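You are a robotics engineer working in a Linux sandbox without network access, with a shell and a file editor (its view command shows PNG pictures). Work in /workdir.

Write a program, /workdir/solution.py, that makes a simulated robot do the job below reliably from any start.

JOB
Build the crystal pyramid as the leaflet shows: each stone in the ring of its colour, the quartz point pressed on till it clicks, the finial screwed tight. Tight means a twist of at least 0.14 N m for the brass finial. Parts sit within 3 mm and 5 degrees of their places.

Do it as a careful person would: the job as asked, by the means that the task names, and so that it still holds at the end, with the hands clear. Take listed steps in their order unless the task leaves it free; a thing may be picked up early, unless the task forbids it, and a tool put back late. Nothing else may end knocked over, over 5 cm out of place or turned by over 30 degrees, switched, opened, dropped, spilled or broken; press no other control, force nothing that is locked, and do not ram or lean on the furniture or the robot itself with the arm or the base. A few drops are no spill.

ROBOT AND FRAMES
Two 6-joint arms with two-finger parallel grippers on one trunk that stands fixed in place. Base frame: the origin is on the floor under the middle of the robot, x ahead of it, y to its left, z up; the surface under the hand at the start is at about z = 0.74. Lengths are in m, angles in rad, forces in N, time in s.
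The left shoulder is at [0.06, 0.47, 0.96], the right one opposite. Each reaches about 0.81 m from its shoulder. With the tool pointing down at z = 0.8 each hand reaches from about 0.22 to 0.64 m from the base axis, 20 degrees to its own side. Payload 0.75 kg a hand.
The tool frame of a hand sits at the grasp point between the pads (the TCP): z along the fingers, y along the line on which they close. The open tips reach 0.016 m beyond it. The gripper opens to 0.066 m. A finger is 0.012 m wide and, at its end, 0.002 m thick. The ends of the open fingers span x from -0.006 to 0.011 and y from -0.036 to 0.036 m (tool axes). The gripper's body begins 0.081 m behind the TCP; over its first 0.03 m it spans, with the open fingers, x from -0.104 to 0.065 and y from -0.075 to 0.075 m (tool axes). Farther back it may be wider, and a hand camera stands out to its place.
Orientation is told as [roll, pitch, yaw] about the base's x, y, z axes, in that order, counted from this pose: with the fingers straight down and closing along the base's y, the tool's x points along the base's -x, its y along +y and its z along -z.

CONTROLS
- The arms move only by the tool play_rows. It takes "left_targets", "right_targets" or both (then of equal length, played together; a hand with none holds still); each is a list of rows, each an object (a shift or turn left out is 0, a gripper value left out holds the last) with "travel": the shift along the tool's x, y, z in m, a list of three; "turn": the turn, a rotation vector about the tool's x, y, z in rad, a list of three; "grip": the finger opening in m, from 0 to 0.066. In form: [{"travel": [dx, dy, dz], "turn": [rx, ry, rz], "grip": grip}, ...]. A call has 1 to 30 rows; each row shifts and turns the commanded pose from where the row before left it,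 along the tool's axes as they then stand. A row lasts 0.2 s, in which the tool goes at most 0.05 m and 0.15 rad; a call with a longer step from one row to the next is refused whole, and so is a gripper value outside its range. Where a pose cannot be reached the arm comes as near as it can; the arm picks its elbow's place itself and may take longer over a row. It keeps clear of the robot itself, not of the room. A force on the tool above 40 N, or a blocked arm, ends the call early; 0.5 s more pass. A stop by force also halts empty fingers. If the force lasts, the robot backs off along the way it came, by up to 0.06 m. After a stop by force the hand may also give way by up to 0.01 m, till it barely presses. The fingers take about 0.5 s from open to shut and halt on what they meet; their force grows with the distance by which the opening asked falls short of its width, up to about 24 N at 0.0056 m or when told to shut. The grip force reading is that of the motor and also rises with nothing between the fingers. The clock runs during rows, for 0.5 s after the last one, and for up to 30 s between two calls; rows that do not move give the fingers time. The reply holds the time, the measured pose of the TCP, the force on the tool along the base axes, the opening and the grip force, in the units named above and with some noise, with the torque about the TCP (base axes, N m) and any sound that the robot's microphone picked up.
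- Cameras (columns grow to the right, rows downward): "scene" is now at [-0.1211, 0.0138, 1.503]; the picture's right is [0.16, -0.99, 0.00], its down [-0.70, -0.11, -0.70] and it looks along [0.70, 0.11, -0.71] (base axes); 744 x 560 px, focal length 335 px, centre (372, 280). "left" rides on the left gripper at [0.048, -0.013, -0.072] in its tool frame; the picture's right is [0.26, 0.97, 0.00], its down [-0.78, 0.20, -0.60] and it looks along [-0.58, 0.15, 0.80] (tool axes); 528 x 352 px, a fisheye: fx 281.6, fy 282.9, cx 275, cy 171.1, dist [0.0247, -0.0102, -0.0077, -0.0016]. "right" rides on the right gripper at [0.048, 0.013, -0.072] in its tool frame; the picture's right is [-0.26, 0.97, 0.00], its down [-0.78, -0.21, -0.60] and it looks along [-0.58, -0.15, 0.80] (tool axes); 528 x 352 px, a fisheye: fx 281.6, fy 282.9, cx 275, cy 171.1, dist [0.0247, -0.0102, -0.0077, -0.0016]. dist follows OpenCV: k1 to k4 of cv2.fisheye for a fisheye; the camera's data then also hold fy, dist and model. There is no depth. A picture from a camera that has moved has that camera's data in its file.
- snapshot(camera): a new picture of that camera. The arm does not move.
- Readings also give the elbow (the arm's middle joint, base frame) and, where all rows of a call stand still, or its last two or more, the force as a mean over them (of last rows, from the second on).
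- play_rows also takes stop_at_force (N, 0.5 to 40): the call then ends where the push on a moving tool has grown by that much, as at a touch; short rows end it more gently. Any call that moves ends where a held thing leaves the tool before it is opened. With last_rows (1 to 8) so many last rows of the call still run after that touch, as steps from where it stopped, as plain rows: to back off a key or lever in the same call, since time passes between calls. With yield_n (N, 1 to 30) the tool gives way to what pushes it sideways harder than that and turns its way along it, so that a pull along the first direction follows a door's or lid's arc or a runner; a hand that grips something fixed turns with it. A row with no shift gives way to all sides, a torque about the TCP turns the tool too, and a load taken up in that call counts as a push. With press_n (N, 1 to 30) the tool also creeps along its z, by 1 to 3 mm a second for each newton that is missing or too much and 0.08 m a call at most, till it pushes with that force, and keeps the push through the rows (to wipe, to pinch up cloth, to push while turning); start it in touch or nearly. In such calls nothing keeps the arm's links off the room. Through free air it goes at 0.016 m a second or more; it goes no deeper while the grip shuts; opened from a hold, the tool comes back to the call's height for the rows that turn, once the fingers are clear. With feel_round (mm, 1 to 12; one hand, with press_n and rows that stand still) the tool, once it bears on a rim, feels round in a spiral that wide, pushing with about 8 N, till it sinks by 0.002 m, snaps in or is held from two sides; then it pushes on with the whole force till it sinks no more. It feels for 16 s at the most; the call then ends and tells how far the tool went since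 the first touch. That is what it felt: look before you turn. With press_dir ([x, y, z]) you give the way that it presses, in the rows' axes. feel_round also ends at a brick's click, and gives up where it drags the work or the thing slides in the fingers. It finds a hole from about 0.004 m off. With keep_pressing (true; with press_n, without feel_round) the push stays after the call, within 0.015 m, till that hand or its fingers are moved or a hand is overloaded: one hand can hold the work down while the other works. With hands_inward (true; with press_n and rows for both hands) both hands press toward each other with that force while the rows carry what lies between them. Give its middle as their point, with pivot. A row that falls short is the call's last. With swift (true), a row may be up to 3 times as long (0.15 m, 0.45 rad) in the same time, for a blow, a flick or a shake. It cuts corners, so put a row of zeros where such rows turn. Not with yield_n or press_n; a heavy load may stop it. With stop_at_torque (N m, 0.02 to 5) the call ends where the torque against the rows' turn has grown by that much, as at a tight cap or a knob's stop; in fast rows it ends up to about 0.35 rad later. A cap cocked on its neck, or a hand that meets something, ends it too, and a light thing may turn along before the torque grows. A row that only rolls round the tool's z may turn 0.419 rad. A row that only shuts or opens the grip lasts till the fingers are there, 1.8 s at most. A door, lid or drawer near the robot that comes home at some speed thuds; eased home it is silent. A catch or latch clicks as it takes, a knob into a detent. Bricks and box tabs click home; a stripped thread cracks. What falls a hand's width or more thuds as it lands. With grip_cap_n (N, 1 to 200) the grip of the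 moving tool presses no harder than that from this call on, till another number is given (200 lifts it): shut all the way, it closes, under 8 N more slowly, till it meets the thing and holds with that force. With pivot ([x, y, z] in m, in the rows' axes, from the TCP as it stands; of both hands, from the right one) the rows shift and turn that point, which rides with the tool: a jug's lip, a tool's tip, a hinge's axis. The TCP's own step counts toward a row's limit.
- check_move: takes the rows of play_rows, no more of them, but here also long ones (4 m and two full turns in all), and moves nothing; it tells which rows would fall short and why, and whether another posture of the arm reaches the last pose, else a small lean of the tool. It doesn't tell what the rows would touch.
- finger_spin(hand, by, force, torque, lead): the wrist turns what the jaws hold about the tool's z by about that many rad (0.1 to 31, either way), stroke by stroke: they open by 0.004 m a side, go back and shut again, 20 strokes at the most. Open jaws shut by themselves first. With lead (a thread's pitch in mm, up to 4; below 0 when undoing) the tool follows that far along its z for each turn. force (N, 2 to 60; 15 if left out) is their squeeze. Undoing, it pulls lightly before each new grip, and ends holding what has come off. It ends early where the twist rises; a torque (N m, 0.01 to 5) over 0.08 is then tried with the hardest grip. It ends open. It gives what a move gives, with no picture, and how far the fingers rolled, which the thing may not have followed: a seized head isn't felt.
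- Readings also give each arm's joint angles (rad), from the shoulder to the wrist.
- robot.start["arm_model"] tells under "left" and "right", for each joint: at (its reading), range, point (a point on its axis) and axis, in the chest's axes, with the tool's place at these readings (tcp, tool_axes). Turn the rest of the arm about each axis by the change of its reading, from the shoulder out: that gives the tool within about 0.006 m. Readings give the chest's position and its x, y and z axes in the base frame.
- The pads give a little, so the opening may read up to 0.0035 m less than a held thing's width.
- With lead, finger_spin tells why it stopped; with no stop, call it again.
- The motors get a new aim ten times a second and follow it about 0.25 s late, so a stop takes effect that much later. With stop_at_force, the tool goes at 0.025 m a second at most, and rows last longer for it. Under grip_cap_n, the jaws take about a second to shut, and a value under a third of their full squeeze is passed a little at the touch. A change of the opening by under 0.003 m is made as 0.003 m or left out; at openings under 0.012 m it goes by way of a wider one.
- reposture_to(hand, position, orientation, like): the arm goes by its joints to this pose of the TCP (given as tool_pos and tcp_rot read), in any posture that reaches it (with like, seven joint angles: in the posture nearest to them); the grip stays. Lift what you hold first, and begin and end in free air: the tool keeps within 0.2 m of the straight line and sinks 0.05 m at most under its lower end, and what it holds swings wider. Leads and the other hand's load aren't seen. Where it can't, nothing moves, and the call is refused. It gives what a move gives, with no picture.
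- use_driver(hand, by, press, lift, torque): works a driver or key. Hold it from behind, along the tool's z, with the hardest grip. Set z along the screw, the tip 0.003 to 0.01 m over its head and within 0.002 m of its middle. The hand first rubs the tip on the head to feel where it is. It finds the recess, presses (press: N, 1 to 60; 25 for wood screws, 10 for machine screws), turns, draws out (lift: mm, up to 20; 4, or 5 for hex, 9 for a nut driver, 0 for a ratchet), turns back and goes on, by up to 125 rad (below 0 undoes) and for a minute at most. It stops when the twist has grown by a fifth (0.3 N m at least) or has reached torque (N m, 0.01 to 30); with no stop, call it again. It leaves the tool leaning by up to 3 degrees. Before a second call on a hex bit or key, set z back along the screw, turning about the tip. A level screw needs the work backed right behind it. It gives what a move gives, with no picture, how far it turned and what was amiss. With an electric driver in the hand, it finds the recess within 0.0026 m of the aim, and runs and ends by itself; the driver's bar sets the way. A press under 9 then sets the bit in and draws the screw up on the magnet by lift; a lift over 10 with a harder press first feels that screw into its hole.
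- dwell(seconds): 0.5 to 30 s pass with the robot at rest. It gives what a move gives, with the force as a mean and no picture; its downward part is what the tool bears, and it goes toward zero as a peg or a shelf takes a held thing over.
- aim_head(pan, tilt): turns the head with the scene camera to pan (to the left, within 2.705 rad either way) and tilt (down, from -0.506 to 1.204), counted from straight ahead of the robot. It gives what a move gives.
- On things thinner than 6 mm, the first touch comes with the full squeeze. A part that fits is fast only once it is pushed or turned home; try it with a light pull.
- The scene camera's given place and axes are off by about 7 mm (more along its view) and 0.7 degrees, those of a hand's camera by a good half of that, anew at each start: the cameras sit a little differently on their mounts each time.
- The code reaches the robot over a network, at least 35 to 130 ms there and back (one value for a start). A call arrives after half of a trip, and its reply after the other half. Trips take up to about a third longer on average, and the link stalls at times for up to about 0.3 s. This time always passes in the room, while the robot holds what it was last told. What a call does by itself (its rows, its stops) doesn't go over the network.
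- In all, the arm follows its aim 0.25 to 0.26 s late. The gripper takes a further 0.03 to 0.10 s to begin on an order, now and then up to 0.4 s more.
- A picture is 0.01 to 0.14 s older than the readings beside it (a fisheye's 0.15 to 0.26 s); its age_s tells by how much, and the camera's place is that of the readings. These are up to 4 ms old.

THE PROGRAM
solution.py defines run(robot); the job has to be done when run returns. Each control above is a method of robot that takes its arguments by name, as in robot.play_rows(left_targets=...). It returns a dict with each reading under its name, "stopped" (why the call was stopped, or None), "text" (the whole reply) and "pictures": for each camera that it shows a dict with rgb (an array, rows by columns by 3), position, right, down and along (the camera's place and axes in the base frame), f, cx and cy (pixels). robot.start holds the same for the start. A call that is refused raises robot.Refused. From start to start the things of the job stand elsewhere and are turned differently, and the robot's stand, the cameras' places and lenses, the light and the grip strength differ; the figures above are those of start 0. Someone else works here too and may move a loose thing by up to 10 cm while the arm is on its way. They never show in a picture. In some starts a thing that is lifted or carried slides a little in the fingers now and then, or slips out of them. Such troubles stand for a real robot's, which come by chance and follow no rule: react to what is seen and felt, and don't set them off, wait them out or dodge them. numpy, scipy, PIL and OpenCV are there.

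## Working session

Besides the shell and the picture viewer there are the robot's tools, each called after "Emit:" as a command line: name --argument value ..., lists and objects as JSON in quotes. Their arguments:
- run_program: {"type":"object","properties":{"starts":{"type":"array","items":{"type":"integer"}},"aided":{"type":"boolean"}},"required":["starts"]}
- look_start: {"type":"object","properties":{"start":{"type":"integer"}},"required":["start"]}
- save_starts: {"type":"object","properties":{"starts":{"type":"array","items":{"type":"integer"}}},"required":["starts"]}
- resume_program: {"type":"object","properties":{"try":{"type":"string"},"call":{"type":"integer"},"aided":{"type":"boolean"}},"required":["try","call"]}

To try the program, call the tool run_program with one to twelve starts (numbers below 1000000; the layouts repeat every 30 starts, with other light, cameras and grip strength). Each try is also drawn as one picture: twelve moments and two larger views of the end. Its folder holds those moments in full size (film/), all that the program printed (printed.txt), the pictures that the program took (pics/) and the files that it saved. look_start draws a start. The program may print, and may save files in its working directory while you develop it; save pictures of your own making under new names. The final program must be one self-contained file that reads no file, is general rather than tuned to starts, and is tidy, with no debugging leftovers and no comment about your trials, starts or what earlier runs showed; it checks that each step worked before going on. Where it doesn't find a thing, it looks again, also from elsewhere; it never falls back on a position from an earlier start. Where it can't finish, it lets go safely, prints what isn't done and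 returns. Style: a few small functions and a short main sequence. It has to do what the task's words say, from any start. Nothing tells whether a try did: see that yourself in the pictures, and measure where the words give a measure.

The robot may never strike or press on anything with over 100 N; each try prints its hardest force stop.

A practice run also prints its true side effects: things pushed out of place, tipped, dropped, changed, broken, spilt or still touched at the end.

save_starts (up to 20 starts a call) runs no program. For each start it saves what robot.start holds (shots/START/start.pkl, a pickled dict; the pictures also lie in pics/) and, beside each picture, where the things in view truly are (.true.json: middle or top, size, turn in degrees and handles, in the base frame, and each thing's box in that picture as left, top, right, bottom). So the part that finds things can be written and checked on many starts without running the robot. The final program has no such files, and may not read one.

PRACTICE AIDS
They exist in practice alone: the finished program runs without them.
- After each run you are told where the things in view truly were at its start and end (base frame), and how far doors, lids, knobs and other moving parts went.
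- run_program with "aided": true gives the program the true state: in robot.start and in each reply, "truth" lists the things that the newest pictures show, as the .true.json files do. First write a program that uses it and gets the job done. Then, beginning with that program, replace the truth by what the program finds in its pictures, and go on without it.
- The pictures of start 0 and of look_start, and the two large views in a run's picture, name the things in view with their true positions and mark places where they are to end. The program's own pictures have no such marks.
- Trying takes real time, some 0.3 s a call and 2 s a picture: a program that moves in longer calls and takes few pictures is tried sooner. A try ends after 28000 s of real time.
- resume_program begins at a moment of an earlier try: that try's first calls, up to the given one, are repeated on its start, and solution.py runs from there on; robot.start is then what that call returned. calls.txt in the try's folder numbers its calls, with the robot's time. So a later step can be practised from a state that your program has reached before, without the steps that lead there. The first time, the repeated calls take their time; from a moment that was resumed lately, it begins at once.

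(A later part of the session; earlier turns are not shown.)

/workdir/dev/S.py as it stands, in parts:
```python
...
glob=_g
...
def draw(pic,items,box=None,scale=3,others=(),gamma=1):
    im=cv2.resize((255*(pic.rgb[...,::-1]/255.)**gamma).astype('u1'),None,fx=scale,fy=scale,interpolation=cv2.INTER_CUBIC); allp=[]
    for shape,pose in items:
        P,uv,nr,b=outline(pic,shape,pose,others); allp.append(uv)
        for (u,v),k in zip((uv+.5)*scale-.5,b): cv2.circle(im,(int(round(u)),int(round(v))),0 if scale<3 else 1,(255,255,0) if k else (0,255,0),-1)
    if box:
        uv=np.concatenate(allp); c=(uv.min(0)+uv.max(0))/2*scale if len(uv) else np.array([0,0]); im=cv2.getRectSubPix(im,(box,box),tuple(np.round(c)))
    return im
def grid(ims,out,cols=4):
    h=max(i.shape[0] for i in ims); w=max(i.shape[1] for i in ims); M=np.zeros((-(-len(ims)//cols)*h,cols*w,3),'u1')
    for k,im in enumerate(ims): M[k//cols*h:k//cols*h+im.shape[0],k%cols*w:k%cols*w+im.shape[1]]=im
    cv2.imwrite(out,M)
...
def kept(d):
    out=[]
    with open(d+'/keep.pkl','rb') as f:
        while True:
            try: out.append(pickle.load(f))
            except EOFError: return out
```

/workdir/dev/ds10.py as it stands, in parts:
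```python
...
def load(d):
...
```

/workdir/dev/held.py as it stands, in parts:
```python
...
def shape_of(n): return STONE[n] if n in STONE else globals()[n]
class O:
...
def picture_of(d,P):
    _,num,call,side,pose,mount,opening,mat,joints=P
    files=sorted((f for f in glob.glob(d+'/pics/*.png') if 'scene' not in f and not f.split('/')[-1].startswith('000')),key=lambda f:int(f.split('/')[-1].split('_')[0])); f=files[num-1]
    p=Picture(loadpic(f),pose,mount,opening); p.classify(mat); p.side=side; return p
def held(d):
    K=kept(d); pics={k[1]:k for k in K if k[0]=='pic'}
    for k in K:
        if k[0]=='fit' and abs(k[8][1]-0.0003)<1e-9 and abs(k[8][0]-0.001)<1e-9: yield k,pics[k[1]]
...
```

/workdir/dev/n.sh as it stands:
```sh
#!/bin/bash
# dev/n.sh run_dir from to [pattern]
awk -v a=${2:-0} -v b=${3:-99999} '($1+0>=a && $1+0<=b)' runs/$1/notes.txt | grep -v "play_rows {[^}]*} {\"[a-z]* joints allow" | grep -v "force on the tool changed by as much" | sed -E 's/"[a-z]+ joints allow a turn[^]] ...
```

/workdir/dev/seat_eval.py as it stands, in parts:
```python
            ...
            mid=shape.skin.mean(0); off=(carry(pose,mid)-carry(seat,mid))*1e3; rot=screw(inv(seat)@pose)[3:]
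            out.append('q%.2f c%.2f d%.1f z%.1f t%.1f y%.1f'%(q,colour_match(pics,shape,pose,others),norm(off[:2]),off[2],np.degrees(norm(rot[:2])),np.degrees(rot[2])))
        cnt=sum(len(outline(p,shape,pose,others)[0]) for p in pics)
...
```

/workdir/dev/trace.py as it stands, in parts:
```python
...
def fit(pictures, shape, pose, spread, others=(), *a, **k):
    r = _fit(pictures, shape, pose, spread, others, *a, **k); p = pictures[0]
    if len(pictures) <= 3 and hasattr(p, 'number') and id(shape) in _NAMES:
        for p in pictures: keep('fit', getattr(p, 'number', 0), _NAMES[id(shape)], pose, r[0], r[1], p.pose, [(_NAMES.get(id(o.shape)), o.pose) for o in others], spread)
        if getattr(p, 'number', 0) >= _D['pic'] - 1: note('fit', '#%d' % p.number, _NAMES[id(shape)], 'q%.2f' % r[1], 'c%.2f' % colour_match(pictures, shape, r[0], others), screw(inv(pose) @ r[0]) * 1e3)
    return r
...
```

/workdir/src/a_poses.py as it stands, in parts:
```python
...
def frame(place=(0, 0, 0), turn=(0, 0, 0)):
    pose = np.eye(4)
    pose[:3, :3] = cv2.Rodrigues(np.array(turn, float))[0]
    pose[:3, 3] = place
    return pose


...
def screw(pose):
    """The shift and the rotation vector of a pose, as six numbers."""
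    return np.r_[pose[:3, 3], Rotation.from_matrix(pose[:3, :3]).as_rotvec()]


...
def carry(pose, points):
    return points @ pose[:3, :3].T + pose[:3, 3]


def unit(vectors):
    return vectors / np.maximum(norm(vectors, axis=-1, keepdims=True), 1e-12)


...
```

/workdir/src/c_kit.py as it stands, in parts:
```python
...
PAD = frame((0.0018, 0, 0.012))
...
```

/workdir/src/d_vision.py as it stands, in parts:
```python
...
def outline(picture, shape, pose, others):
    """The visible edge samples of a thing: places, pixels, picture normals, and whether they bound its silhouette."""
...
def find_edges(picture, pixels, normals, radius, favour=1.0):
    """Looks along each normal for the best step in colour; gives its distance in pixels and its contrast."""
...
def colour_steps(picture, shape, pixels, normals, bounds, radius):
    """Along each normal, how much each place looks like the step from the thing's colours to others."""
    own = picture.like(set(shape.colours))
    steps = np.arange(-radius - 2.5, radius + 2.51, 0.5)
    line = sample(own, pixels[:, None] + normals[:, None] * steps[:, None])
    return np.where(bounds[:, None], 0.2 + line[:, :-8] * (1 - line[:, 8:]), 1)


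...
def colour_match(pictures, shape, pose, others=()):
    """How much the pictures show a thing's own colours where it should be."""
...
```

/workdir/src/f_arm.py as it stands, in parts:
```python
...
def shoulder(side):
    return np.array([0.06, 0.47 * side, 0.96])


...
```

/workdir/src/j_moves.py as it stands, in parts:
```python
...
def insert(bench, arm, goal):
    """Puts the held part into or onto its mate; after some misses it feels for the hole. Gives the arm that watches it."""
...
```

View /tmp/v.png

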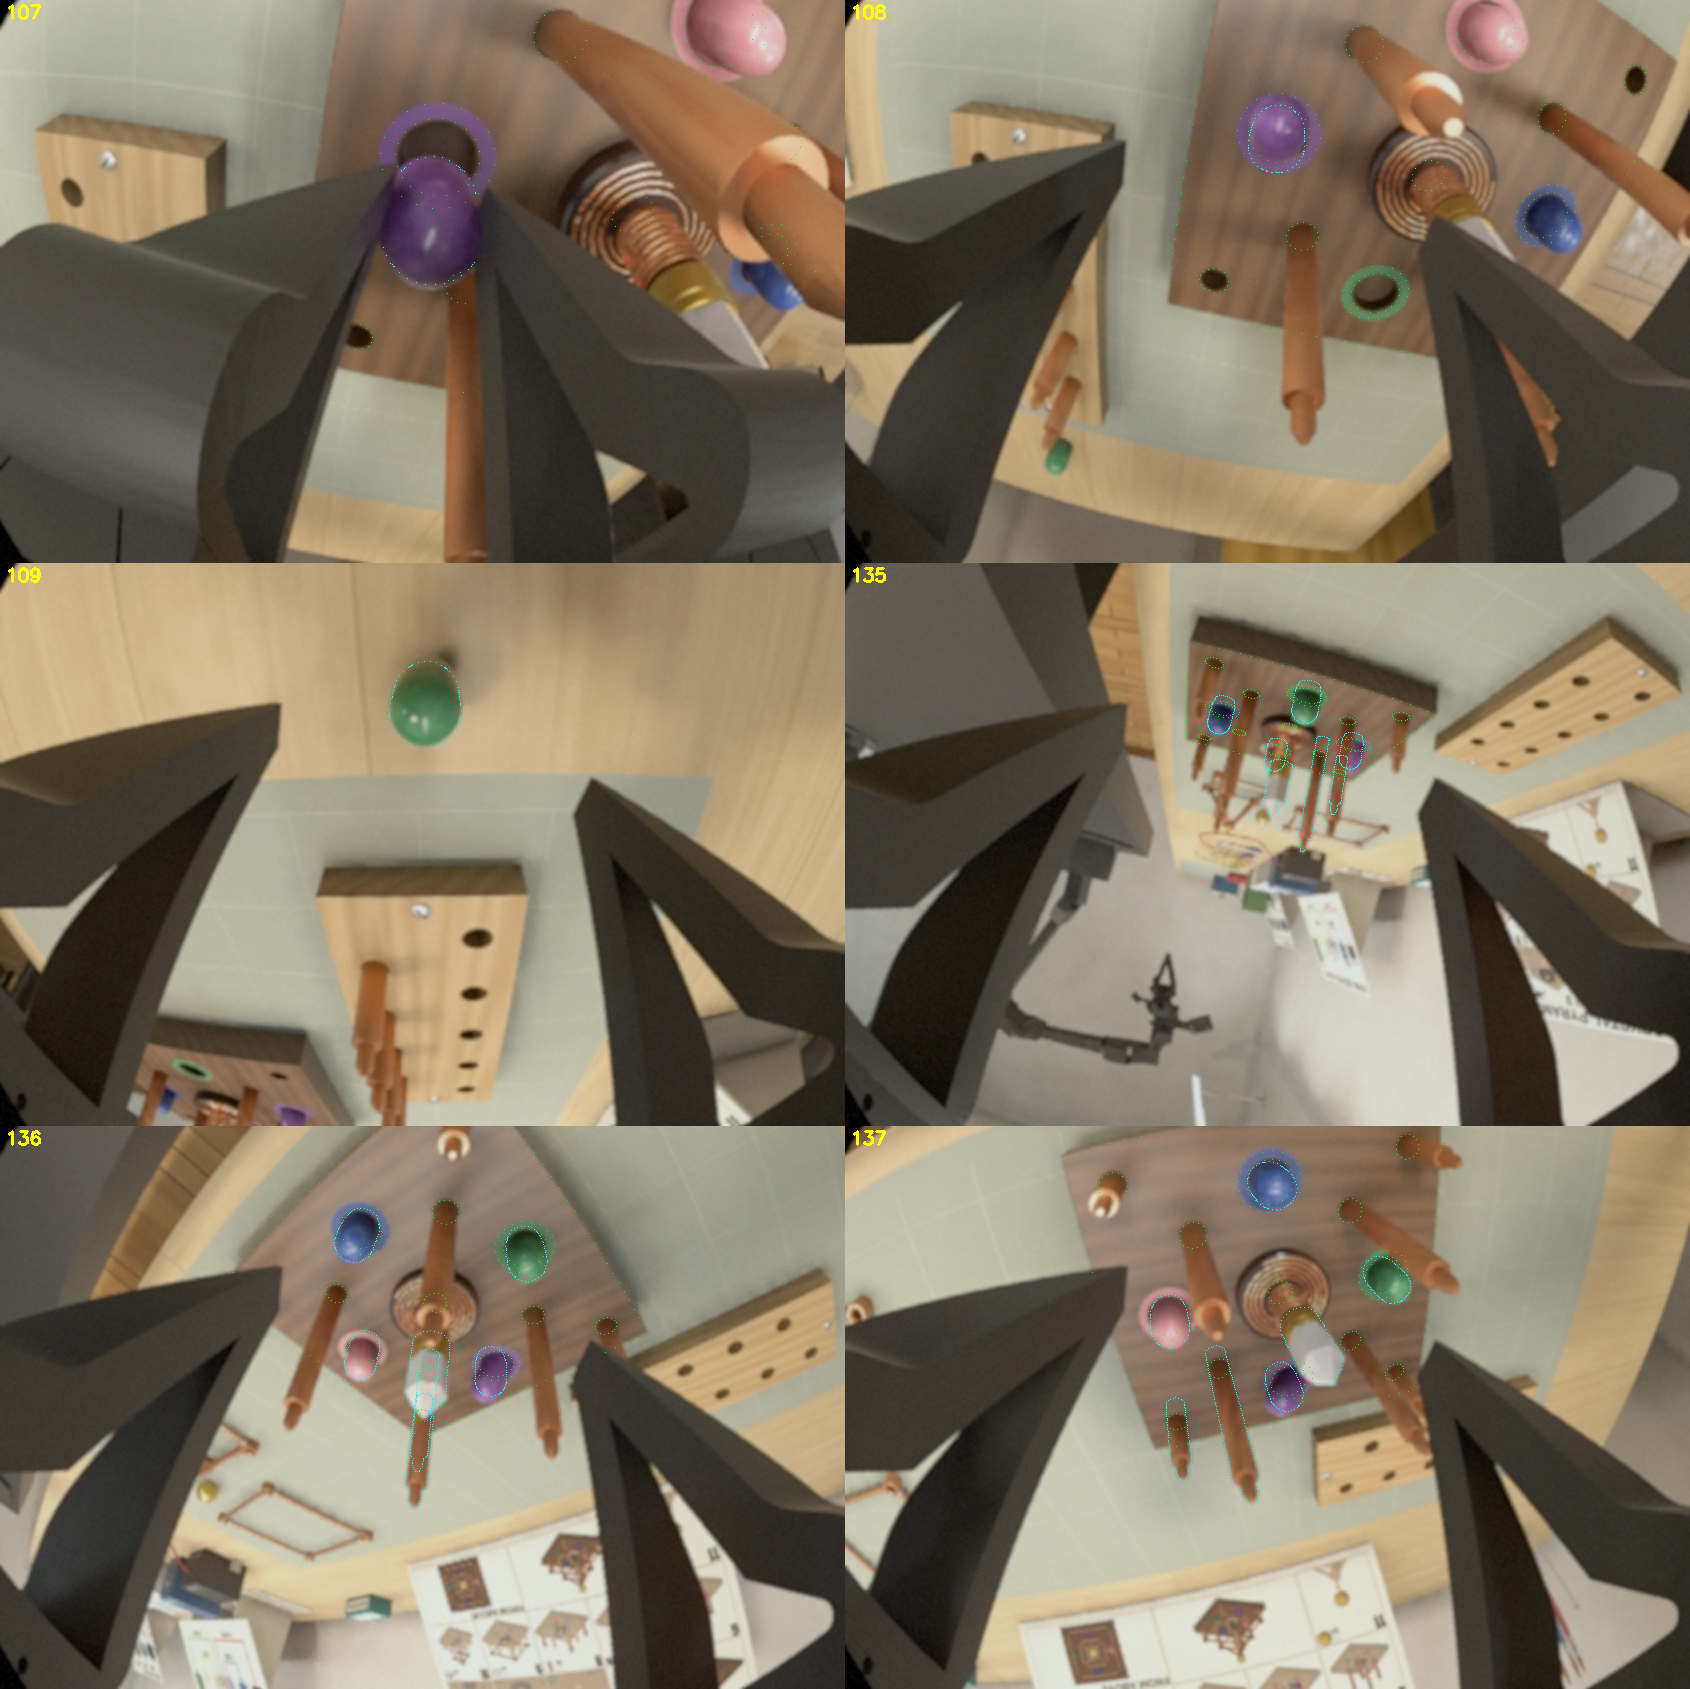

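```bash
cd /workdir && cat > /tmp/b.py <<'E'
import sys; sys.path.insert(0,'/workdir/dev')
from S import *
R=[]
for d in sorted(glob.glob('/workdir/runs/017_start*')):
    K=[k for k in kept(d) if k[0]=='plumb']
    for i in range(3,len(K)):
        a,b,c,e=K[i-3:i+1]
        if e[6] and c[6] and not b[6] and not a[6] and a[5]==0.004 and b[5]==0.004 and e[1]-c[1]==1 and c[1]-b[1]==1 and b[1]-a[1]==2:
            sh=shoulder(e[2]); rad=unit((e[3][:3,3]-sh)*(1,1,0)); tan=np.cross((0,0,1),rad)
            row=[]
            for k in (a,b,c,e):
                m=((k[4]-k[3])@frame((0,0,0.03)))[:3,3]*1e3; row+=[m@rad,m@tan,m[2]]
            R.append(row+[norm((e[3][:3,3]-0.2*e[3][:3,2]-sh)[:2]),c[7],e[7],int(d[-3:]),e[1]])
R=np.array(R,float); print(len(R)); ok=R[:,13]==0
for j,n in enumerate(('gap13','gap6','gap2','contact')): print(n,'mean',R[ok,3*j:3*j+3].mean(0),'sd',R[ok,3*j:3*j+3].std(0))
print(np.corrcoef(R[ok][:,[0,3,6,9]].T)); print(np.corrcoef(R[ok][:,[1,4,7,10]].T))
for lo,hi in ((0,.3),(.3,.36),(.36,.42),(.42,.48),(.48,.7)):
    s=ok&(R[:,12]>lo)&(R[:,12]<=hi); print(lo,hi,s.sum(),'rad mean',R[s][:,[0,3,6,9]].mean(0),'sd',R[s][:,[0,3,6,9]].std(0),'tan sd',R[s][:,[1,4,7,10]].std(0))
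E
python3 /tmp/b.py
```

```text
274
gap13 mean [0.02 0.04 0.53] sd [1.27 1.26 2.7 ]
gap6 mean [ 0.08 -0.01  0.2 ] sd [1.04 0.8  1.67]
gap2 mean [-0.04 -0.01  0.1 ] sd [0.96 0.71 1.36]
contact mean [ 0.93 -0.01  8.84] sd [1.15 1.02 5.27]
[[ 1.   -0.24 -0.26 -0.05]
 [-0.24  1.   -0.16 -0.23]
 [-0.26 -0.16  1.    0.02]
 [-0.05 -0.23  0.02  1.  ]]
[[ 1.   -0.26 -0.22 -0.06]
 [-0.26  1.   -0.11 -0.14]
 [-0.22 -0.11  1.    0.03]
 [-0.06 -0.14  0.03  1.  ]]
0 0.3 0 rad mean [nan nan nan nan] sd [nan nan nan nan] tan sd [nan nan nan nan]
0.3 0.36 23 rad mean [-0.2  -0.22 -0.08  0.6 ] sd [0.95 0.84 0.78 0.86] tan sd [1.01 0.67 0.6  0.66]
0.36 0.42 30 rad mean [-0.26 -0.23  0.32  0.86] sd [1.13 0.95 0.85 0.98] tan sd [0.81 0.87 0.54 0.49]
0.42 0.48 117 rad mean [ 0.23  0.2  -0.13  0.89] sd [1.11 1.08 0.9  1.06] tan sd [0.88 0.68 0.69 1.32]
0.48 0.7 104 rad mean [-0.08  0.09 -0.03  1.06] sd [1.48 1.03 1.07 1.31] tan sd [1.7  0.9  0.78 0.79]/tmp/b.py:18: RuntimeWarning: Mean of empty slice.
  s=ok&(R[:,12]>lo)&(R[:,12]<=hi); print(lo,hi,s.sum(),'rad mean',R[s][:,[0,3,6,9]].mean(0),'sd',R[s][:,[0,3,6,9]].std(0),'tan sd',R[s][:,[1,4,7,10]].std(0))
numpy/_core/_methods.py:136: RuntimeWarning: invalid value encountered in divide
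  ret = um.true_divide(
numpy/_core/_methods.py:222: RuntimeWarning: Degrees of freedom <= 0 for slice
  ret = _var(a, axis=axis, dtype=dtype, out=out, ddof=ddof,
numpy/_core/_methods.py:180: RuntimeWarning: invalid value encountered in divide
  arrmean = um.true_divide(arrmean, div, out=arrmean,
numpy/_core/_methods.py:211: RuntimeWarning: invalid value encountered in divide
  ret = um.true_divide(
```

```bash
cd /workdir && python3 dev/ins.py 017 | grep -E "^(124|127)" | cut -c1-220; grep -n "TROUBLE" runs/017_start124/notes.txt runs/017_start127/notes.txt | cut -c1-150 | head -30; cat runs/017_start124/printed.txt | tail -20 | cut -c1-200
```

```text
124 164 spindle l T(1.1,-1.7 z25 F1) L T(-0.1,-0.1 z11 F0) FITTED [-0. 0.8 -0.1 -0.8 10.7 -0.]
124 223 disc l T(-0.5,-1.1 z27 F5) FITTED [-0.5 -0.5 0.4 16.9 -5.8 0.]
124 248 coil l T(-0.7,-0.9 z37 F5) FITTED [-0.8 -0.7 0.3 -3.2 -17.8 -0.]
124 274 quartz  r T(0.4,1.5 z71 F0) L T(0.4,0.5 z67 F-2) L t(z74) T(-0.6,-1.3 z66 F-1) P(0.5,2.4 z64 18s) L T(1.3,0.3 z65 F2) t(z64) P(0.5,0.8 z64 17s) P(0.8,0.3 z62 22s) FITTED [0.5 0.2 0.5 -3.8 8.5 0.]
124 327 tall po l T(2.,-0.5 z27 F5) L T(-0.2,0.1 z20 F-3) t(z13) FITTED [0.2 0.4 -0. 4.2 0.5 -0.]
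124 363 tall po l T(1.1,-0.5 z10 F4) FITTED [-0.2 -0.2 -0.1 -1.2 5.5 -0.]
124 386 tall po l t(z34) T(-8.1,-8.9 z30 F-0) L T(-1.,-0.3 z22 F-2) T(0.7,0.2 z21 F0) L T(-0.5,-0.5 z21 F-1) T(0.6,0.2 z20 F-1) P(-0.3,-0.4 z19 18s) L t(z35) T(-2.2,-3.4 z24 F0) P(0.7,1. z19 18s) L the plinth is not wher
127 114 spindle l T(-0.3,0.3 z20 F-3) t(z14) FITTED [-0. -0.1 -0. 0.8 2.7 0.]
127 142 disc l T(0.2,0.4 z25 F3) FITTED [0.3 -0.2 -0.4 -7.2 3.5 -0.]
127 196 coil l T(0.7,-0.8 z35 F1) FITTED [0.9 -0.6 0.1 3.9 14.5 0.]
127 222 quartz  r T(0.5,3.8 z72 F3) L t(z77) T(-0.2,2.6 z70 F3) L T(0.7,1.7 z63 F3) P(-1.,-3.4 z48 4s) FITTED [0.6 0.9 0.5 -8.5 5.5 -0.]
127 263 tall po l T(0.5,-1.3 z10 F4) FITTED [0.6 -0.3 -0. -5.9 -2.7 -0.]
127 288 tall po l T(1.3,-1. z10 F5) FITTED [-0.2 0.4 -0.1 2.8 -0.6 0.]
127 314 tall po l T(0.3,-0. z10 F3) FITTED [-0.5 0.2 -0.1 1. -1.4 0.]
127 339 tall po l SEATED [-0.4 -0.3 -0. -76.9 31.2 0.]
runs/017_start124/notes.txt:334: 429   845    TROUBLE the plinth is not where it was
runs/017_start124/notes.txt:342: 439   866    TROUBLE left hand out of reach, approached as far as the arm can
runs/017_start124/notes.txt:348: 441   876    TROUBLE left hand out of reach, approached as far as the arm can
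runs/017_start124/notes.txt:354: 461   925   TROUBLE the plinth is not where it was
runs/017_start124/notes.txt:360: 480   972   TROUBLE the plinth is not where it was
runs/017_start124/notes.txt:366: 499  1018   TROUBLE the plinth is not where it was
runs/017_start127/notes.txt:96: 160   351    TROUBLE the coil has moved
runs/017_start127/notes.txt:264: 356   744     TROUBLE the tall post has moved
runs/017_start127/notes.txt:300: 412   891   TROUBLE the tall post is not to be seen
runs/017_start127/notes.txt:336: 469  1050   TROUBLE the tall post is not to be seen
runs/017_start127/notes.txt:372: 526  1200   TROUBLE the tall post is not to be seen
runs/017_start127/notes.txt:413: 575  1335    TROUBLE the tall post is not where it was
runs/017_start127/notes.txt:442: 604  1422    TROUBLE the tall post is not where it was
Trouble: the plinth is not where it was.
Trouble: left hand out of reach, approached as far as the arm can.
Trouble: left hand out of reach, approached as far as the arm can.
Trouble: the plinth is not where it was.
Trouble: the plinth is not where it was.
Trouble: the plinth is not where it was.
Not done: tall post, tall post, blue stone, pink stone, purple stone, green stone, short post, short post, short post, short post, tie frame, pyramid frame, finial.
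```

```bash
cd /workdir && N=45 dev/n.sh 017_start124 374 410 | cut -c1-130 | grep -v PLINTH; echo; N=45 dev/n.sh 017_start127 326 357 | cut -c1-130 | grep -v PLINTH
```

```text
 377 740 fit #80 TALL_POST q0.76 c0.95 [-0.3 -0.3 -0.1 -1.3 5.4 -0. ]
 377 740 fit #80 TALL_POST q0.78 c0.95 [-0.2 -0.2 -0.1 -1.2 5.5 -0. ]
 377 740 check_seat tall post FITTED [-0.2 -0.2 -0.1 -1.2 5.5 -0. ]
 377 740 fit_part tall post 
 377 740 seating tall post ideal plan(0.8 left 0)
 377 740 seating tall post plan(2.8 left 0)
 377 740 pick left tall post [0 2 65] [576 286 746]
 380 751 fit #81 TALL_POST q0.85 c0.95 [1.9 -2.6 -0. 2.8 3.5 0. ]
 383 759 touch [0.2 -0. 0.1] z 64.04 [1.5 0.1 1.5]
 384 760 touch [0.7 -0.2 1. ] z 59.93 [1.1 0. 1.5]
 385 761 grip 10.8
 386 763 insert left [335 102 750] 
 391 771 fit #82 TALL_POST q0.46 c0.87 [0.2 -2.9 -0.1 -48. -0.3 -0. ]
 391 771 fit #82 TALL_POST q0.42 c0.86 [0.2 -3. -0.2 -57.1 -1. -0.1]
 393 773 fit #83 TALL_POST q0.50 c0.86 [0.1 -2.7 0. -41.1 -0.4 -0. ]
 393 773 fit #83 TALL_POST q0.49 c0.86 [0.1 -0.3 0.5 10.5 -0.4 -0. ]
 395 776 touch [1.6 -1.2 5.1] z 33.94 [-1.2 1.6 13.7]
 396 777 touch MET [-8.1 -8.9 24.3] z 30.14 [-2.5 0. -0.3]
 396 777 check_landing left 
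 399 779 fit #85 TALL_POST q0.41 c0.78 [0.1 0.6 0.6 12.4 -1.8 -0. ]
 399 779 fit #85 TALL_POST q0.45 c0.78 [0.1 -2.4 0.7 2.5 -0.4 -0. ]
 401 781 fit #86 TALL_POST q0.39 c0.78 [0. 1.1 0.3 19. -0.2 -0. ]
 401 781 fit #86 TALL_POST q0.52 c0.78 [-0.6 7.7 4.1 85.2 7.5 0.1]
 403 784 touch [-1.4 -0.6 -0.7] z 27.7 [-0.9 -0.8 1.4]
 404 786 touch MET [-1. -0.3 16.9] z 22.25 [-0.4 1.5 -1.8]
 405 787 touch MET [0.7 0.2 15.7] z 21.04 [-0.3 1.1 0.1]
 405 787 check_landing left 
 408 790 fit #88 TALL_POST q0.43 c0.78 [0.4 -0.6 -0.5 -10.4 -6.3 -1.6]
 408 790 fit #88 TALL_POST q0.38 c0.78 [0. -2.3 4. -34.3 -1.4 -0.3]
 410 792 fit #89 TALL_POST q0.53 c0.78 [0.5 -0.7 -0.4 -13.1 -8.2 -1.9]
 410 792 fit #89 TALL_POST q0.51 c0.78 [0.3 -1.3 3.7 -26.6 -5.1 -1.2]

 328 682 fit #78 TALL_POST q0.73 c0.95 [-0.5 0.1 -0.1 1.4 -1.9 -0. ]
 328 682 fit #78 TALL_POST q0.75 c0.95 [-0.5 0.2 -0.1 1. -1.4 0. ]
 328 682 check_seat tall post FITTED [-0.5 0.2 -0.1 1. -1.4 0. ]
 328 682 fit_part tall post 
 328 682 seating tall post ideal plan(1.3 left 0)
 328 682 seating tall post plan(1.7 left 0)
 328 682 pick left tall post [1 1 65] [487 365 746]
 333 693 fit #79 TALL_POST q0.81 c0.95 [1. 1.9 0.1 -0.6 -13.2 0. ]
 336 702 touch [-0.4 -0.5 -0.2] z 63.91 [0.9 0.2 1. ]
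 337 703 touch [0.4 -1. 0.6] z 59.64 [-0.3 -0.4 1.5]
 338 704 grip 10.9
 339 706 insert left [355 74 750] 
 345 721 fit #80 TALL_POST q0.36 c0.87 [1.9 1.7 -0. 31.8 -34.3 0. ]
 345 721 fit #80 TALL_POST q0.40 c0.95 [2. 1.9 -10.5 -33.2 32.5 -0. ]
 347 724 fit #81 TALL_POST q0.53 c0.89 [0.6 0.4 0.3 10.1 -16.9 0. ]
 347 724 fit #81 TALL_POST q0.46 c0.95 [-0.8 -1.5 -6.8 -55.2 49.1 0. ]
 349 727 touch [-3.3 -0.6 -1.5] z 26.27 [-2.3 2.5 15.1]
 350 729 touch [2.6 -1.7 2.7] z 7.46 [0.4 -1.7 15.2]
 354 735 fit #82 TALL_POST q0.20 c0.87 [0.4 0.4 -0. -2.4 5.3 0. ]
 354 735 fit #82 TALL_POST q0.51 c0.95 [-0.4 -0.3 -0. -76.9 31.2 0. ]
 354 735 check_seat tall post SEATED [-0.4 -0.3 -0. -76.9 31.2 0. ]
 354 735 straighten tall post 
 354 735 seating tall post plan(2.3 left 0)
 354 735 pick left tall post [1 -2 65] [354 72 750]
 356 744 fit #83 TALL_POST q0.17 c0.90 [-0.5 -0.5 0.1 19.3 -18.7 -0. ]
 356 744 fit #83 TALL_POST q0.17 c0.90 [-0.5 -0.5 0.1 19.8 -18.9 0. ]
 356 744 check_seat tall post NONE 
 356 744 TROUBLE the tall post has moved
 356 744 put_aside left 
 356 744 put_aside right 
 356 744 take_stock 
 356 744 look_around 
```

```bash
cd /workdir && cat > dev/held_eval.py <<'E'
import sys; sys.path.insert(0,'/workdir/dev')
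from held import *
snug=[0.001, 0.0003, 0.0015, 0.006, 0.04, 0.01]
def support(p,sh,pose,others):
    eye = carry(inv(pose), p.pose[:3, 3])
    pts,px,nr,b=outline(p,sh,pose,others)
    if not len(pts): return 0,0
    miss,con=find_edges(p,px,nr,2,colour_steps(p,sh,px,nr,b,2)); ok=(con>0.06)&(np.abs(miss)<1.5)
    cells=lambda x: len(np.unique((x//6).astype(int),axis=0))
    return cells(px[ok]),cells(px[~ok])
D=sorted(glob.glob('/workdir/runs/01[57]_start*'))[int(sys.argv[1])::2]; OUT=[]
for d in D:
    for k,P in held(d):
        if k[5]>0.66: continue
        p=picture_of(d,P); sh=shape_of(k[2]); prior=k[3]; others=[O(n,q) for n,q in k[7] if n]
        pads=inv(prior)@p.pose@inv(p.mount)@PAD; R=[]; t0=time.time()
        for turn in (0,-0.15,0.15,-0.3,0.3,-0.55,0.55):
            for dz in (0,0.008,0.016):
                st=prior@pads@frame((0,0,dz),(0,turn,0))@inv(pads)
                pose,q,_=fit([p],sh,st,np.hypot(snug,[0.004,0,0.006,0,0.12,0]),others,(18,12,8,6,4,3,2,2),pads)
                R.append((q,turn,dz,screw(inv(prior@pads)@pose@pads)*1e3,pose,support(p,sh,pose,others),colour_match([p],sh,pose,others)))
        OUT.append((d,k,P,R,support(p,sh,k[4],others),colour_match([p],sh,k[4],others)))
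pickle.dump(OUT,open('/tmp/held%s.pkl'%sys.argv[1],'wb'))
E
export OMP_NUM_THREADS=1 OPENBLAS_NUM_THREADS=1; (time python3 dev/held_eval.py 0) 2>&1 | tail -4 & python3 dev/held_eval.py 1; wait
```

```text
real	1m27.378s
user	1m26.197s
sys	0m0.411s
```

```bash
cd /workdir && cat > /tmp/c.py <<'E'
import sys; sys.path.insert(0,'/workdir/dev')
from held import *
OUT=pickle.load(open('/tmp/held0.pkl','rb'))+pickle.load(open('/tmp/held1.pkl','rb')); print(len(OUT)); ims=[]
for d,k,P,R,s0,c0 in OUT:
    sc=lambda s:s[0]-0.5*s[1]
    b=max(R,key=lambda r:r[0]); e=max(R,key=lambda r:sc(r[5]))
    if b[0]>k[5]+0.1 or sc(e[5])>sc(s0)+10:
        print(len(ims),d[-3:],k[1],k[2][:6],'q%.2f c%.2f'%(k[5],c0),s0,'| q%.2f c%.2f'%(b[0],b[6]),b[5],b[3][[0,2,4]].round(),'|', 'same' if norm((b[3]-e[3])*(1,1,1,.03,.03,.03))<3 else ('q%.2f c%.2f'%(e[0],e[6]),e[5],e[3][[0,2,4]].round()))
        p=picture_of(d,P); im=draw(p,[(shape_of(k[2]),e[4])],None,1,gamma=0.7)[:,170:350].copy(); cv2.putText(im,str(len(ims)),(5,18),0,0.6,(0,255,255),2); ims.append(im)
pickle.dump(ims,open('/tmp/ims.pkl','wb')); grid(ims[:44],'/tmp/v.png',11)
E
python3 /tmp/c.py | sed 's/np.int64//g; s/array//g; s/  */ /g'
```

```text
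114
0 103 34 SPINDL q0.65 c0.92 (20, 6) | q0.81 c0.92 (14, 2) [ -5. -1. -314.] | ('q0.67 c0.92', (20, 6), ([-0., 1., 26.]))
1 103 100 pink q0.61 c0.81 (23, 13) | q0.77 c0.80 (29, 9) [ 2. -3. 5.] | same
2 118 94 pink q0.59 c0.94 (24, 13) | q0.73 c0.93 (23, 15) [ -0. 1. 162.] | ('q0.68 c0.93', (28, 13), ([ 0., 0., 56.]))
3 118 111 pink q0.42 c0.95 (15, 17) | q0.68 c0.94 (13, 7) [ 2. 1. -565.] | ('q0.56 c0.95', (17, 9), ([ -3., 7., -104.]))
4 t91 52 SPINDL q0.65 c0.91 (21, 8) | q0.76 c0.91 (17, 4) [ -3. 13. -45.] | ('q0.67 c0.91', (23, 5), ([-0., 1., 3.]))
5 t91 71 QUARTZ q0.40 c0.31 (17, 24) | q0.69 c0.25 (21, 6) [ -4. 14. -623.] | same
6 t91 87 QUARTZ q0.28 c0.37 (9, 20) | q0.50 c0.55 (12, 12) [ 0. 5. 365.] | ('q0.47 c0.75', (19, 18), ([ -1., -4., 604.]))
7 t91 103 QUARTZ q0.19 c0.62 (7, 25) | q0.65 c0.59 (27, 17) [ 1. 18. -170.] | same
8 t91 120 QUARTZ q0.19 c0.08 (7, 31) | q0.48 c0.08 (21, 19) [ -8. 12. -520.] | same
9 t91 136 QUARTZ q0.33 c0.48 (14, 23) | q0.61 c0.69 (25, 15) [ 5. 3. -200.] | ('q0.57 c0.73', (26, 17), ([ 4., -0., -301.]))
10 t91 137 QUARTZ q0.46 c0.50 (20, 24) | q0.67 c0.52 (31, 11) [ 2. -3. -70.] | same
11 t95 37 SPINDL q0.59 c0.91 (16, 10) | q0.71 c0.91 (10, 5) [ -3. -2. -369.] | ('q0.67 c0.91', (17, 4), ([-1., 3., 1.]))
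12 t95 49 QUARTZ q0.60 c0.85 (26, 12) | q0.71 c0.86 (19, 8) [ -10. 7. -668.] | ('q0.60 c0.85', (26, 11), ([ 0., 1., -39.]))
13 t95 50 QUARTZ q0.60 c0.88 (27, 14) | q0.75 c0.79 (22, 8) [ -5. 3. -709.] | ('q0.58 c0.57', (28, 11), ([ -0., 17., 590.]))
14 t95 93 pink q0.63 c0.94 (20, 10) | q0.77 c0.96 (20, 7) [ -0. 15. -508.] | ('q0.75 c0.94', (27, 6), ([-0., -1., 42.]))
15 t95 117 SHORT_ q0.57 c0.93 (22, 11) | q0.70 c0.93 (15, 6) [ 1. 14. -177.] | ('q0.53 c0.93', (21, 10), ([ -1., 1., -21.]))
16 123 40 SPINDL q0.40 c0.89 (16, 8) | q0.53 c0.85 (7, 8) [ -6. -2. -443.] | ('q0.37 c0.89', (17, 7), ([-1., 1., 24.]))
17 123 116 purple q0.66 c0.67 (18, 7) | q0.88 c0.66 (22, 2) [ 0. -0. 86.] | same
18 126 34 SPINDL q0.51 c0.92 (15, 8) | q0.76 c0.92 (11, 5) [ -4. -0. -422.] | ('q0.52 c0.92', (17, 5), ([ -0., 2., -13.]))
19 126 94 purple q0.63 c0.76 (22, 9) | q0.78 c0.79 (25, 5) [ 1. 0. 82.] | same
20 126 99 purple q0.62 c0.79 (24, 14) | q0.82 c0.81 (29, 5) [ 0. 1. 139.] | same
21 131 67 QUARTZ q0.58 c0.58 (28, 20) | q0.68 c0.66 (31, 18) [ 2. 2. 125.] | same
22 131 107 purple q0.65 c0.89 (16, 13) | q0.79 c0.88 (22, 3) [ -2. 3. -24.] | same
23 134 111 SHORT_ q0.49 c0.93 (18, 18) | q0.72 c0.91 (28, 7) [ 2. 1. 108.] | same
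24 134 123 SHORT_ q0.54 c0.93 (22, 11) | q0.68 c0.93 (26, 7) [ -1. 1. -41.] | same
25 137 41 SPINDL q0.60 c0.92 (15, 6) | q0.72 c0.92 (13, 2) [ -3. -1. -325.] | ('q0.61 c0.92', (17, 6), ([-0., 0., -2.]))
26 106 41 SPINDL q0.55 c0.92 (14, 9) | q0.77 c0.92 (17, 3) [-3. 1. 56.] | same
27 106 54 QUARTZ q0.24 c0.71 (9, 31) | q0.70 c0.83 (32, 15) [ 1. -2. 764.] | same
28 106 70 QUARTZ q0.16 c0.46 (6, 40) | q0.35 c0.42 (15, 29) [ -4. 13. 195.] | ('q0.33 c0.35', (17, 29), ([ -2., 12., -21.]))
29 t90 98 SHORT_ q0.59 c0.93 (21, 10) | q0.83 c0.93 (28, 4) [-1. -3. 21.] | same
30 t92 84 TALL_P q0.58 c0.82 (34, 27) | q0.91 c0.94 (53, 2) [ -3. 11. -33.] | same
31 t92 86 TALL_P q0.16 c0.63 (12, 46) | q0.82 c0.93 (32, 8) [ 1. -2. -297.] | same
32 t92 87 TALL_P q0.45 c0.53 (17, 29) | q0.69 c0.85 (14, 9) [ 2. 12. -183.] | same
33 t99 71 pink q0.60 c0.84 (18, 21) | q0.69 c0.84 (27, 17) [ 1. -3. 9.] | same
34 t99 83 SHORT_ q0.51 c0.93 (25, 16) | q0.61 c0.93 (19, 11) [ -2. -2. -132.] | ('q0.54 c0.93', (25, 15), ([-1., 0., -1.]))
35 124 82 TALL_P q0.46 c0.87 (34, 36) | q0.57 c0.95 (43, 22) [-0. 8. 16.] | same
36 124 83 TALL_P q0.50 c0.86 (38, 32) | q0.67 c0.95 (45, 18) [0. 7. 9.] | same
37 124 85 TALL_P q0.41 c0.78 (33, 41) | q0.73 c0.95 (39, 13) [ -2. 8. -205.] | same
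38 124 86 TALL_P q0.39 c0.78 (28, 40) | q0.70 c0.95 (39, 11) [ -2. 6. -201.] | same
39 124 88 TALL_P q0.43 c0.78 (28, 38) | q0.70 c0.95 (42, 15) [ 1. 11. -81.] | same
40 124 89 TALL_P q0.53 c0.78 (32, 36) | q0.79 c0.95 (45, 11) [ 1. 11. -78.] | same
41 124 91 TALL_P q0.42 c0.78 (31, 33) | q0.67 c0.95 (42, 17) [ 1. 8. -49.] | same
42 124 92 TALL_P q0.51 c0.78 (35, 36) | q0.80 c0.95 (45, 12) [ 1. 9. -87.] | same
43 124 95 TALL_P q0.26 c0.86 (20, 47) | q0.79 c0.95 (70, 13) [ 4. 6. 593.] | same
44 127 80 TALL_P q0.36 c0.87 (16, 54) | q0.77 c0.95 (23, 13) [ -1. 33. -95.] | same
45 127 81 TALL_P q0.53 c0.89 (32, 41) | q0.88 c0.94 (44, 6) [ 0. 19. -18.] | same
46 132 61 TALL_P q0.43 c0.92 (24, 43) | q0.74 c0.95 (47, 13) [ 1. -1. -127.] | same
47 138 27 COIL q0.49 c0.67 (15, 26) | q0.88 c0.95 (41, 2) [4. 2. 1.] | same
```

View /tmp/v.png

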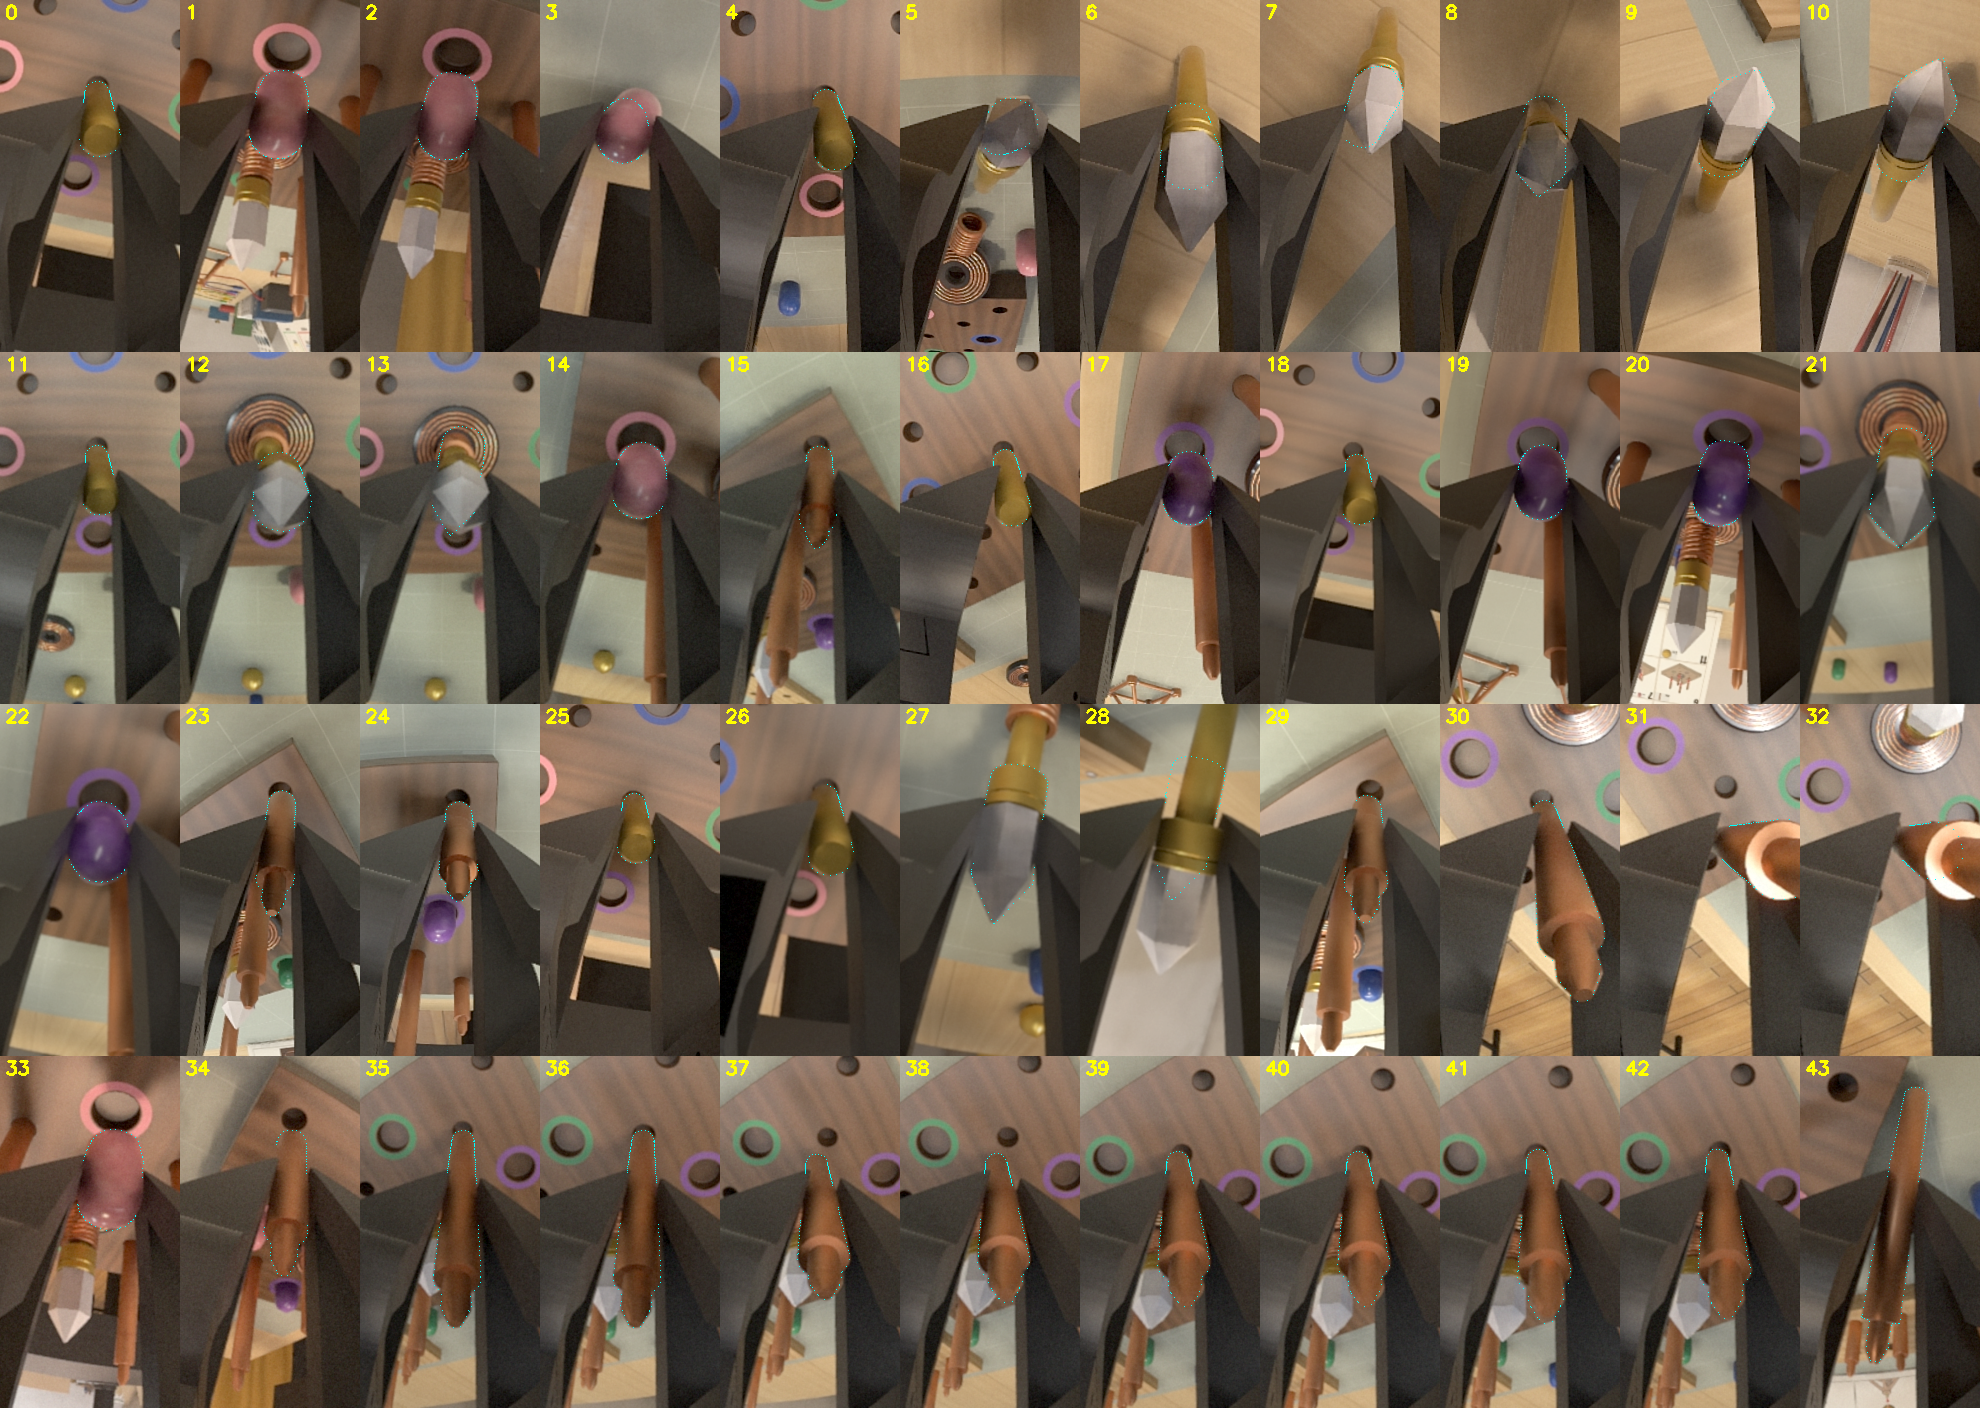

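```bash
cd /workdir && python3 dev/pv.py 017_start127 80 81 82 83 92 93 s=1.3 c=3 g=0.7; N=50 dev/n.sh 017_start127 356 412 | cut -c1-170 | grep -v PLINTH
```

```text
 356 744 fit #83 TALL_POST q0.17 c0.90 [-0.5 -0.5 0.1 19.3 -18.7 -0. ]
 356 744 fit #83 TALL_POST q0.17 c0.90 [-0.5 -0.5 0.1 19.8 -18.9 0. ]
 356 744 check_seat tall post NONE 
 356 744 TROUBLE the tall post has moved
 356 744 put_aside left 
 356 744 put_aside right 
 356 744 take_stock 
 356 744 look_around 
 375 789 inspect 
 381 805 fit #94 QUARTZ q0.69 c0.73 [-0.3 0. 1.8 2. -1.4 0. ]
 381 805 fit #94 QUARTZ q0.68 c0.73 [-0.3 0. 1.8 1.7 -1.9 0. ]
 381 805 check_seat quartz point FITTED [-0.3 0. 1.8 2. -1.4 0. ]
 381 805 fit #94 TALL_POST q0.90 c0.95 [0.3 0.3 -0. 3.9 -3.7 -0. ]
 381 805 fit #94 TALL_POST q0.90 c0.95 [0.3 0.3 0. 3.9 -3.5 -0. ]
 381 805 check_seat tall post FITTED [0.3 0.3 -0. 3.9 -3.7 -0. ]
 381 805 fit #94 TALL_POST q0.82 c0.94 [-0.1 0.5 -0. 4.3 -4.7 -0. ]
 381 805 fit #94 TALL_POST q0.82 c0.94 [-0.2 0.4 -0.1 3.3 -3.6 -0. ]
 381 805 check_seat tall post FITTED [-0.2 0.4 -0.1 3.3 -3.6 -0. ]
 381 805 fit #94 TALL_POST q0.83 c0.96 [0.1 0.1 -0.1 0.8 -2. -0. ]
 381 805 fit #94 TALL_POST q0.83 c0.96 [0.2 0.1 -0.1 0.4 -2.4 -0. ]
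 381 805 check_seat tall post FITTED [0.1 0.1 -0.1 0.8 -2. -0. ]
 381 805 look_for tall post 
 381 805 inspect 
 387 828 fit #97 TALL_POST q0.22 c0.42 [0.4 -0.3 0.1 15.6 11.8 0. ]
 387 828 fit #97 TALL_POST q0.28 c0.41 [-0.7 0.5 0.3 11.1 12.3 0. ]
 387 828 check_seat tall post NONE 
 387 828 search tall post 0.43@[251 -545 745]L 0.39@[386 -516 741]L 0.36@[227 -590 743]L 0.28@[423 -517 748]L
 387 828 search tall post 0.03 0.42@[241 -610 736]L 0.33@[267 -485 755]L 0.26@[350 -32 778]L 0.12@[258 -454 766]L
 394 852 fit #99 TALL_POST q0.22 c0.20 [-2.6 -0.7 2.7 -56.1 11.4 4.5]
 394 852 fit #99 TALL_POST q0.24 c0.17 [-5.6 -2.8 -1.9 1.5 74.4 -10.9]
 398 861 fit #101 TALL_POST q0.32 c0.32 [-2.4 4.5 -1.5 -32.5 12.2 59. ]
 398 861 fit #101 TALL_POST q0.26 c0.48 [4.3 -7.6 1.4 -88.7 -82.7 26.8]
 405 880 fit #103 TALL_POST q0.28 c0.14 [-14.6 0.1 0.5 27.9 266.2 -11. ]
 405 880 fit #103 TALL_POST q0.29 c0.25 [11.7 3.8 3.6 42.9 -244.6 -0.9]
 412 891 fit #105 TALL_POST q0.28 c0.16 [-0.5 7.7 1.3 89.3 71.5 7.3]
 412 891 fit #105 TALL_POST q0.26 c0.04 [5.7 -0.6 5.1 59.2 -56. -15.8]
 412 891 fit_part tall post 
 412 891 TROUBLE the tall post is not to be seen
 412 891 put_aside left 
 412 891 put_aside right 
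 412 891 take_stock 
 412 891 look_around 
```

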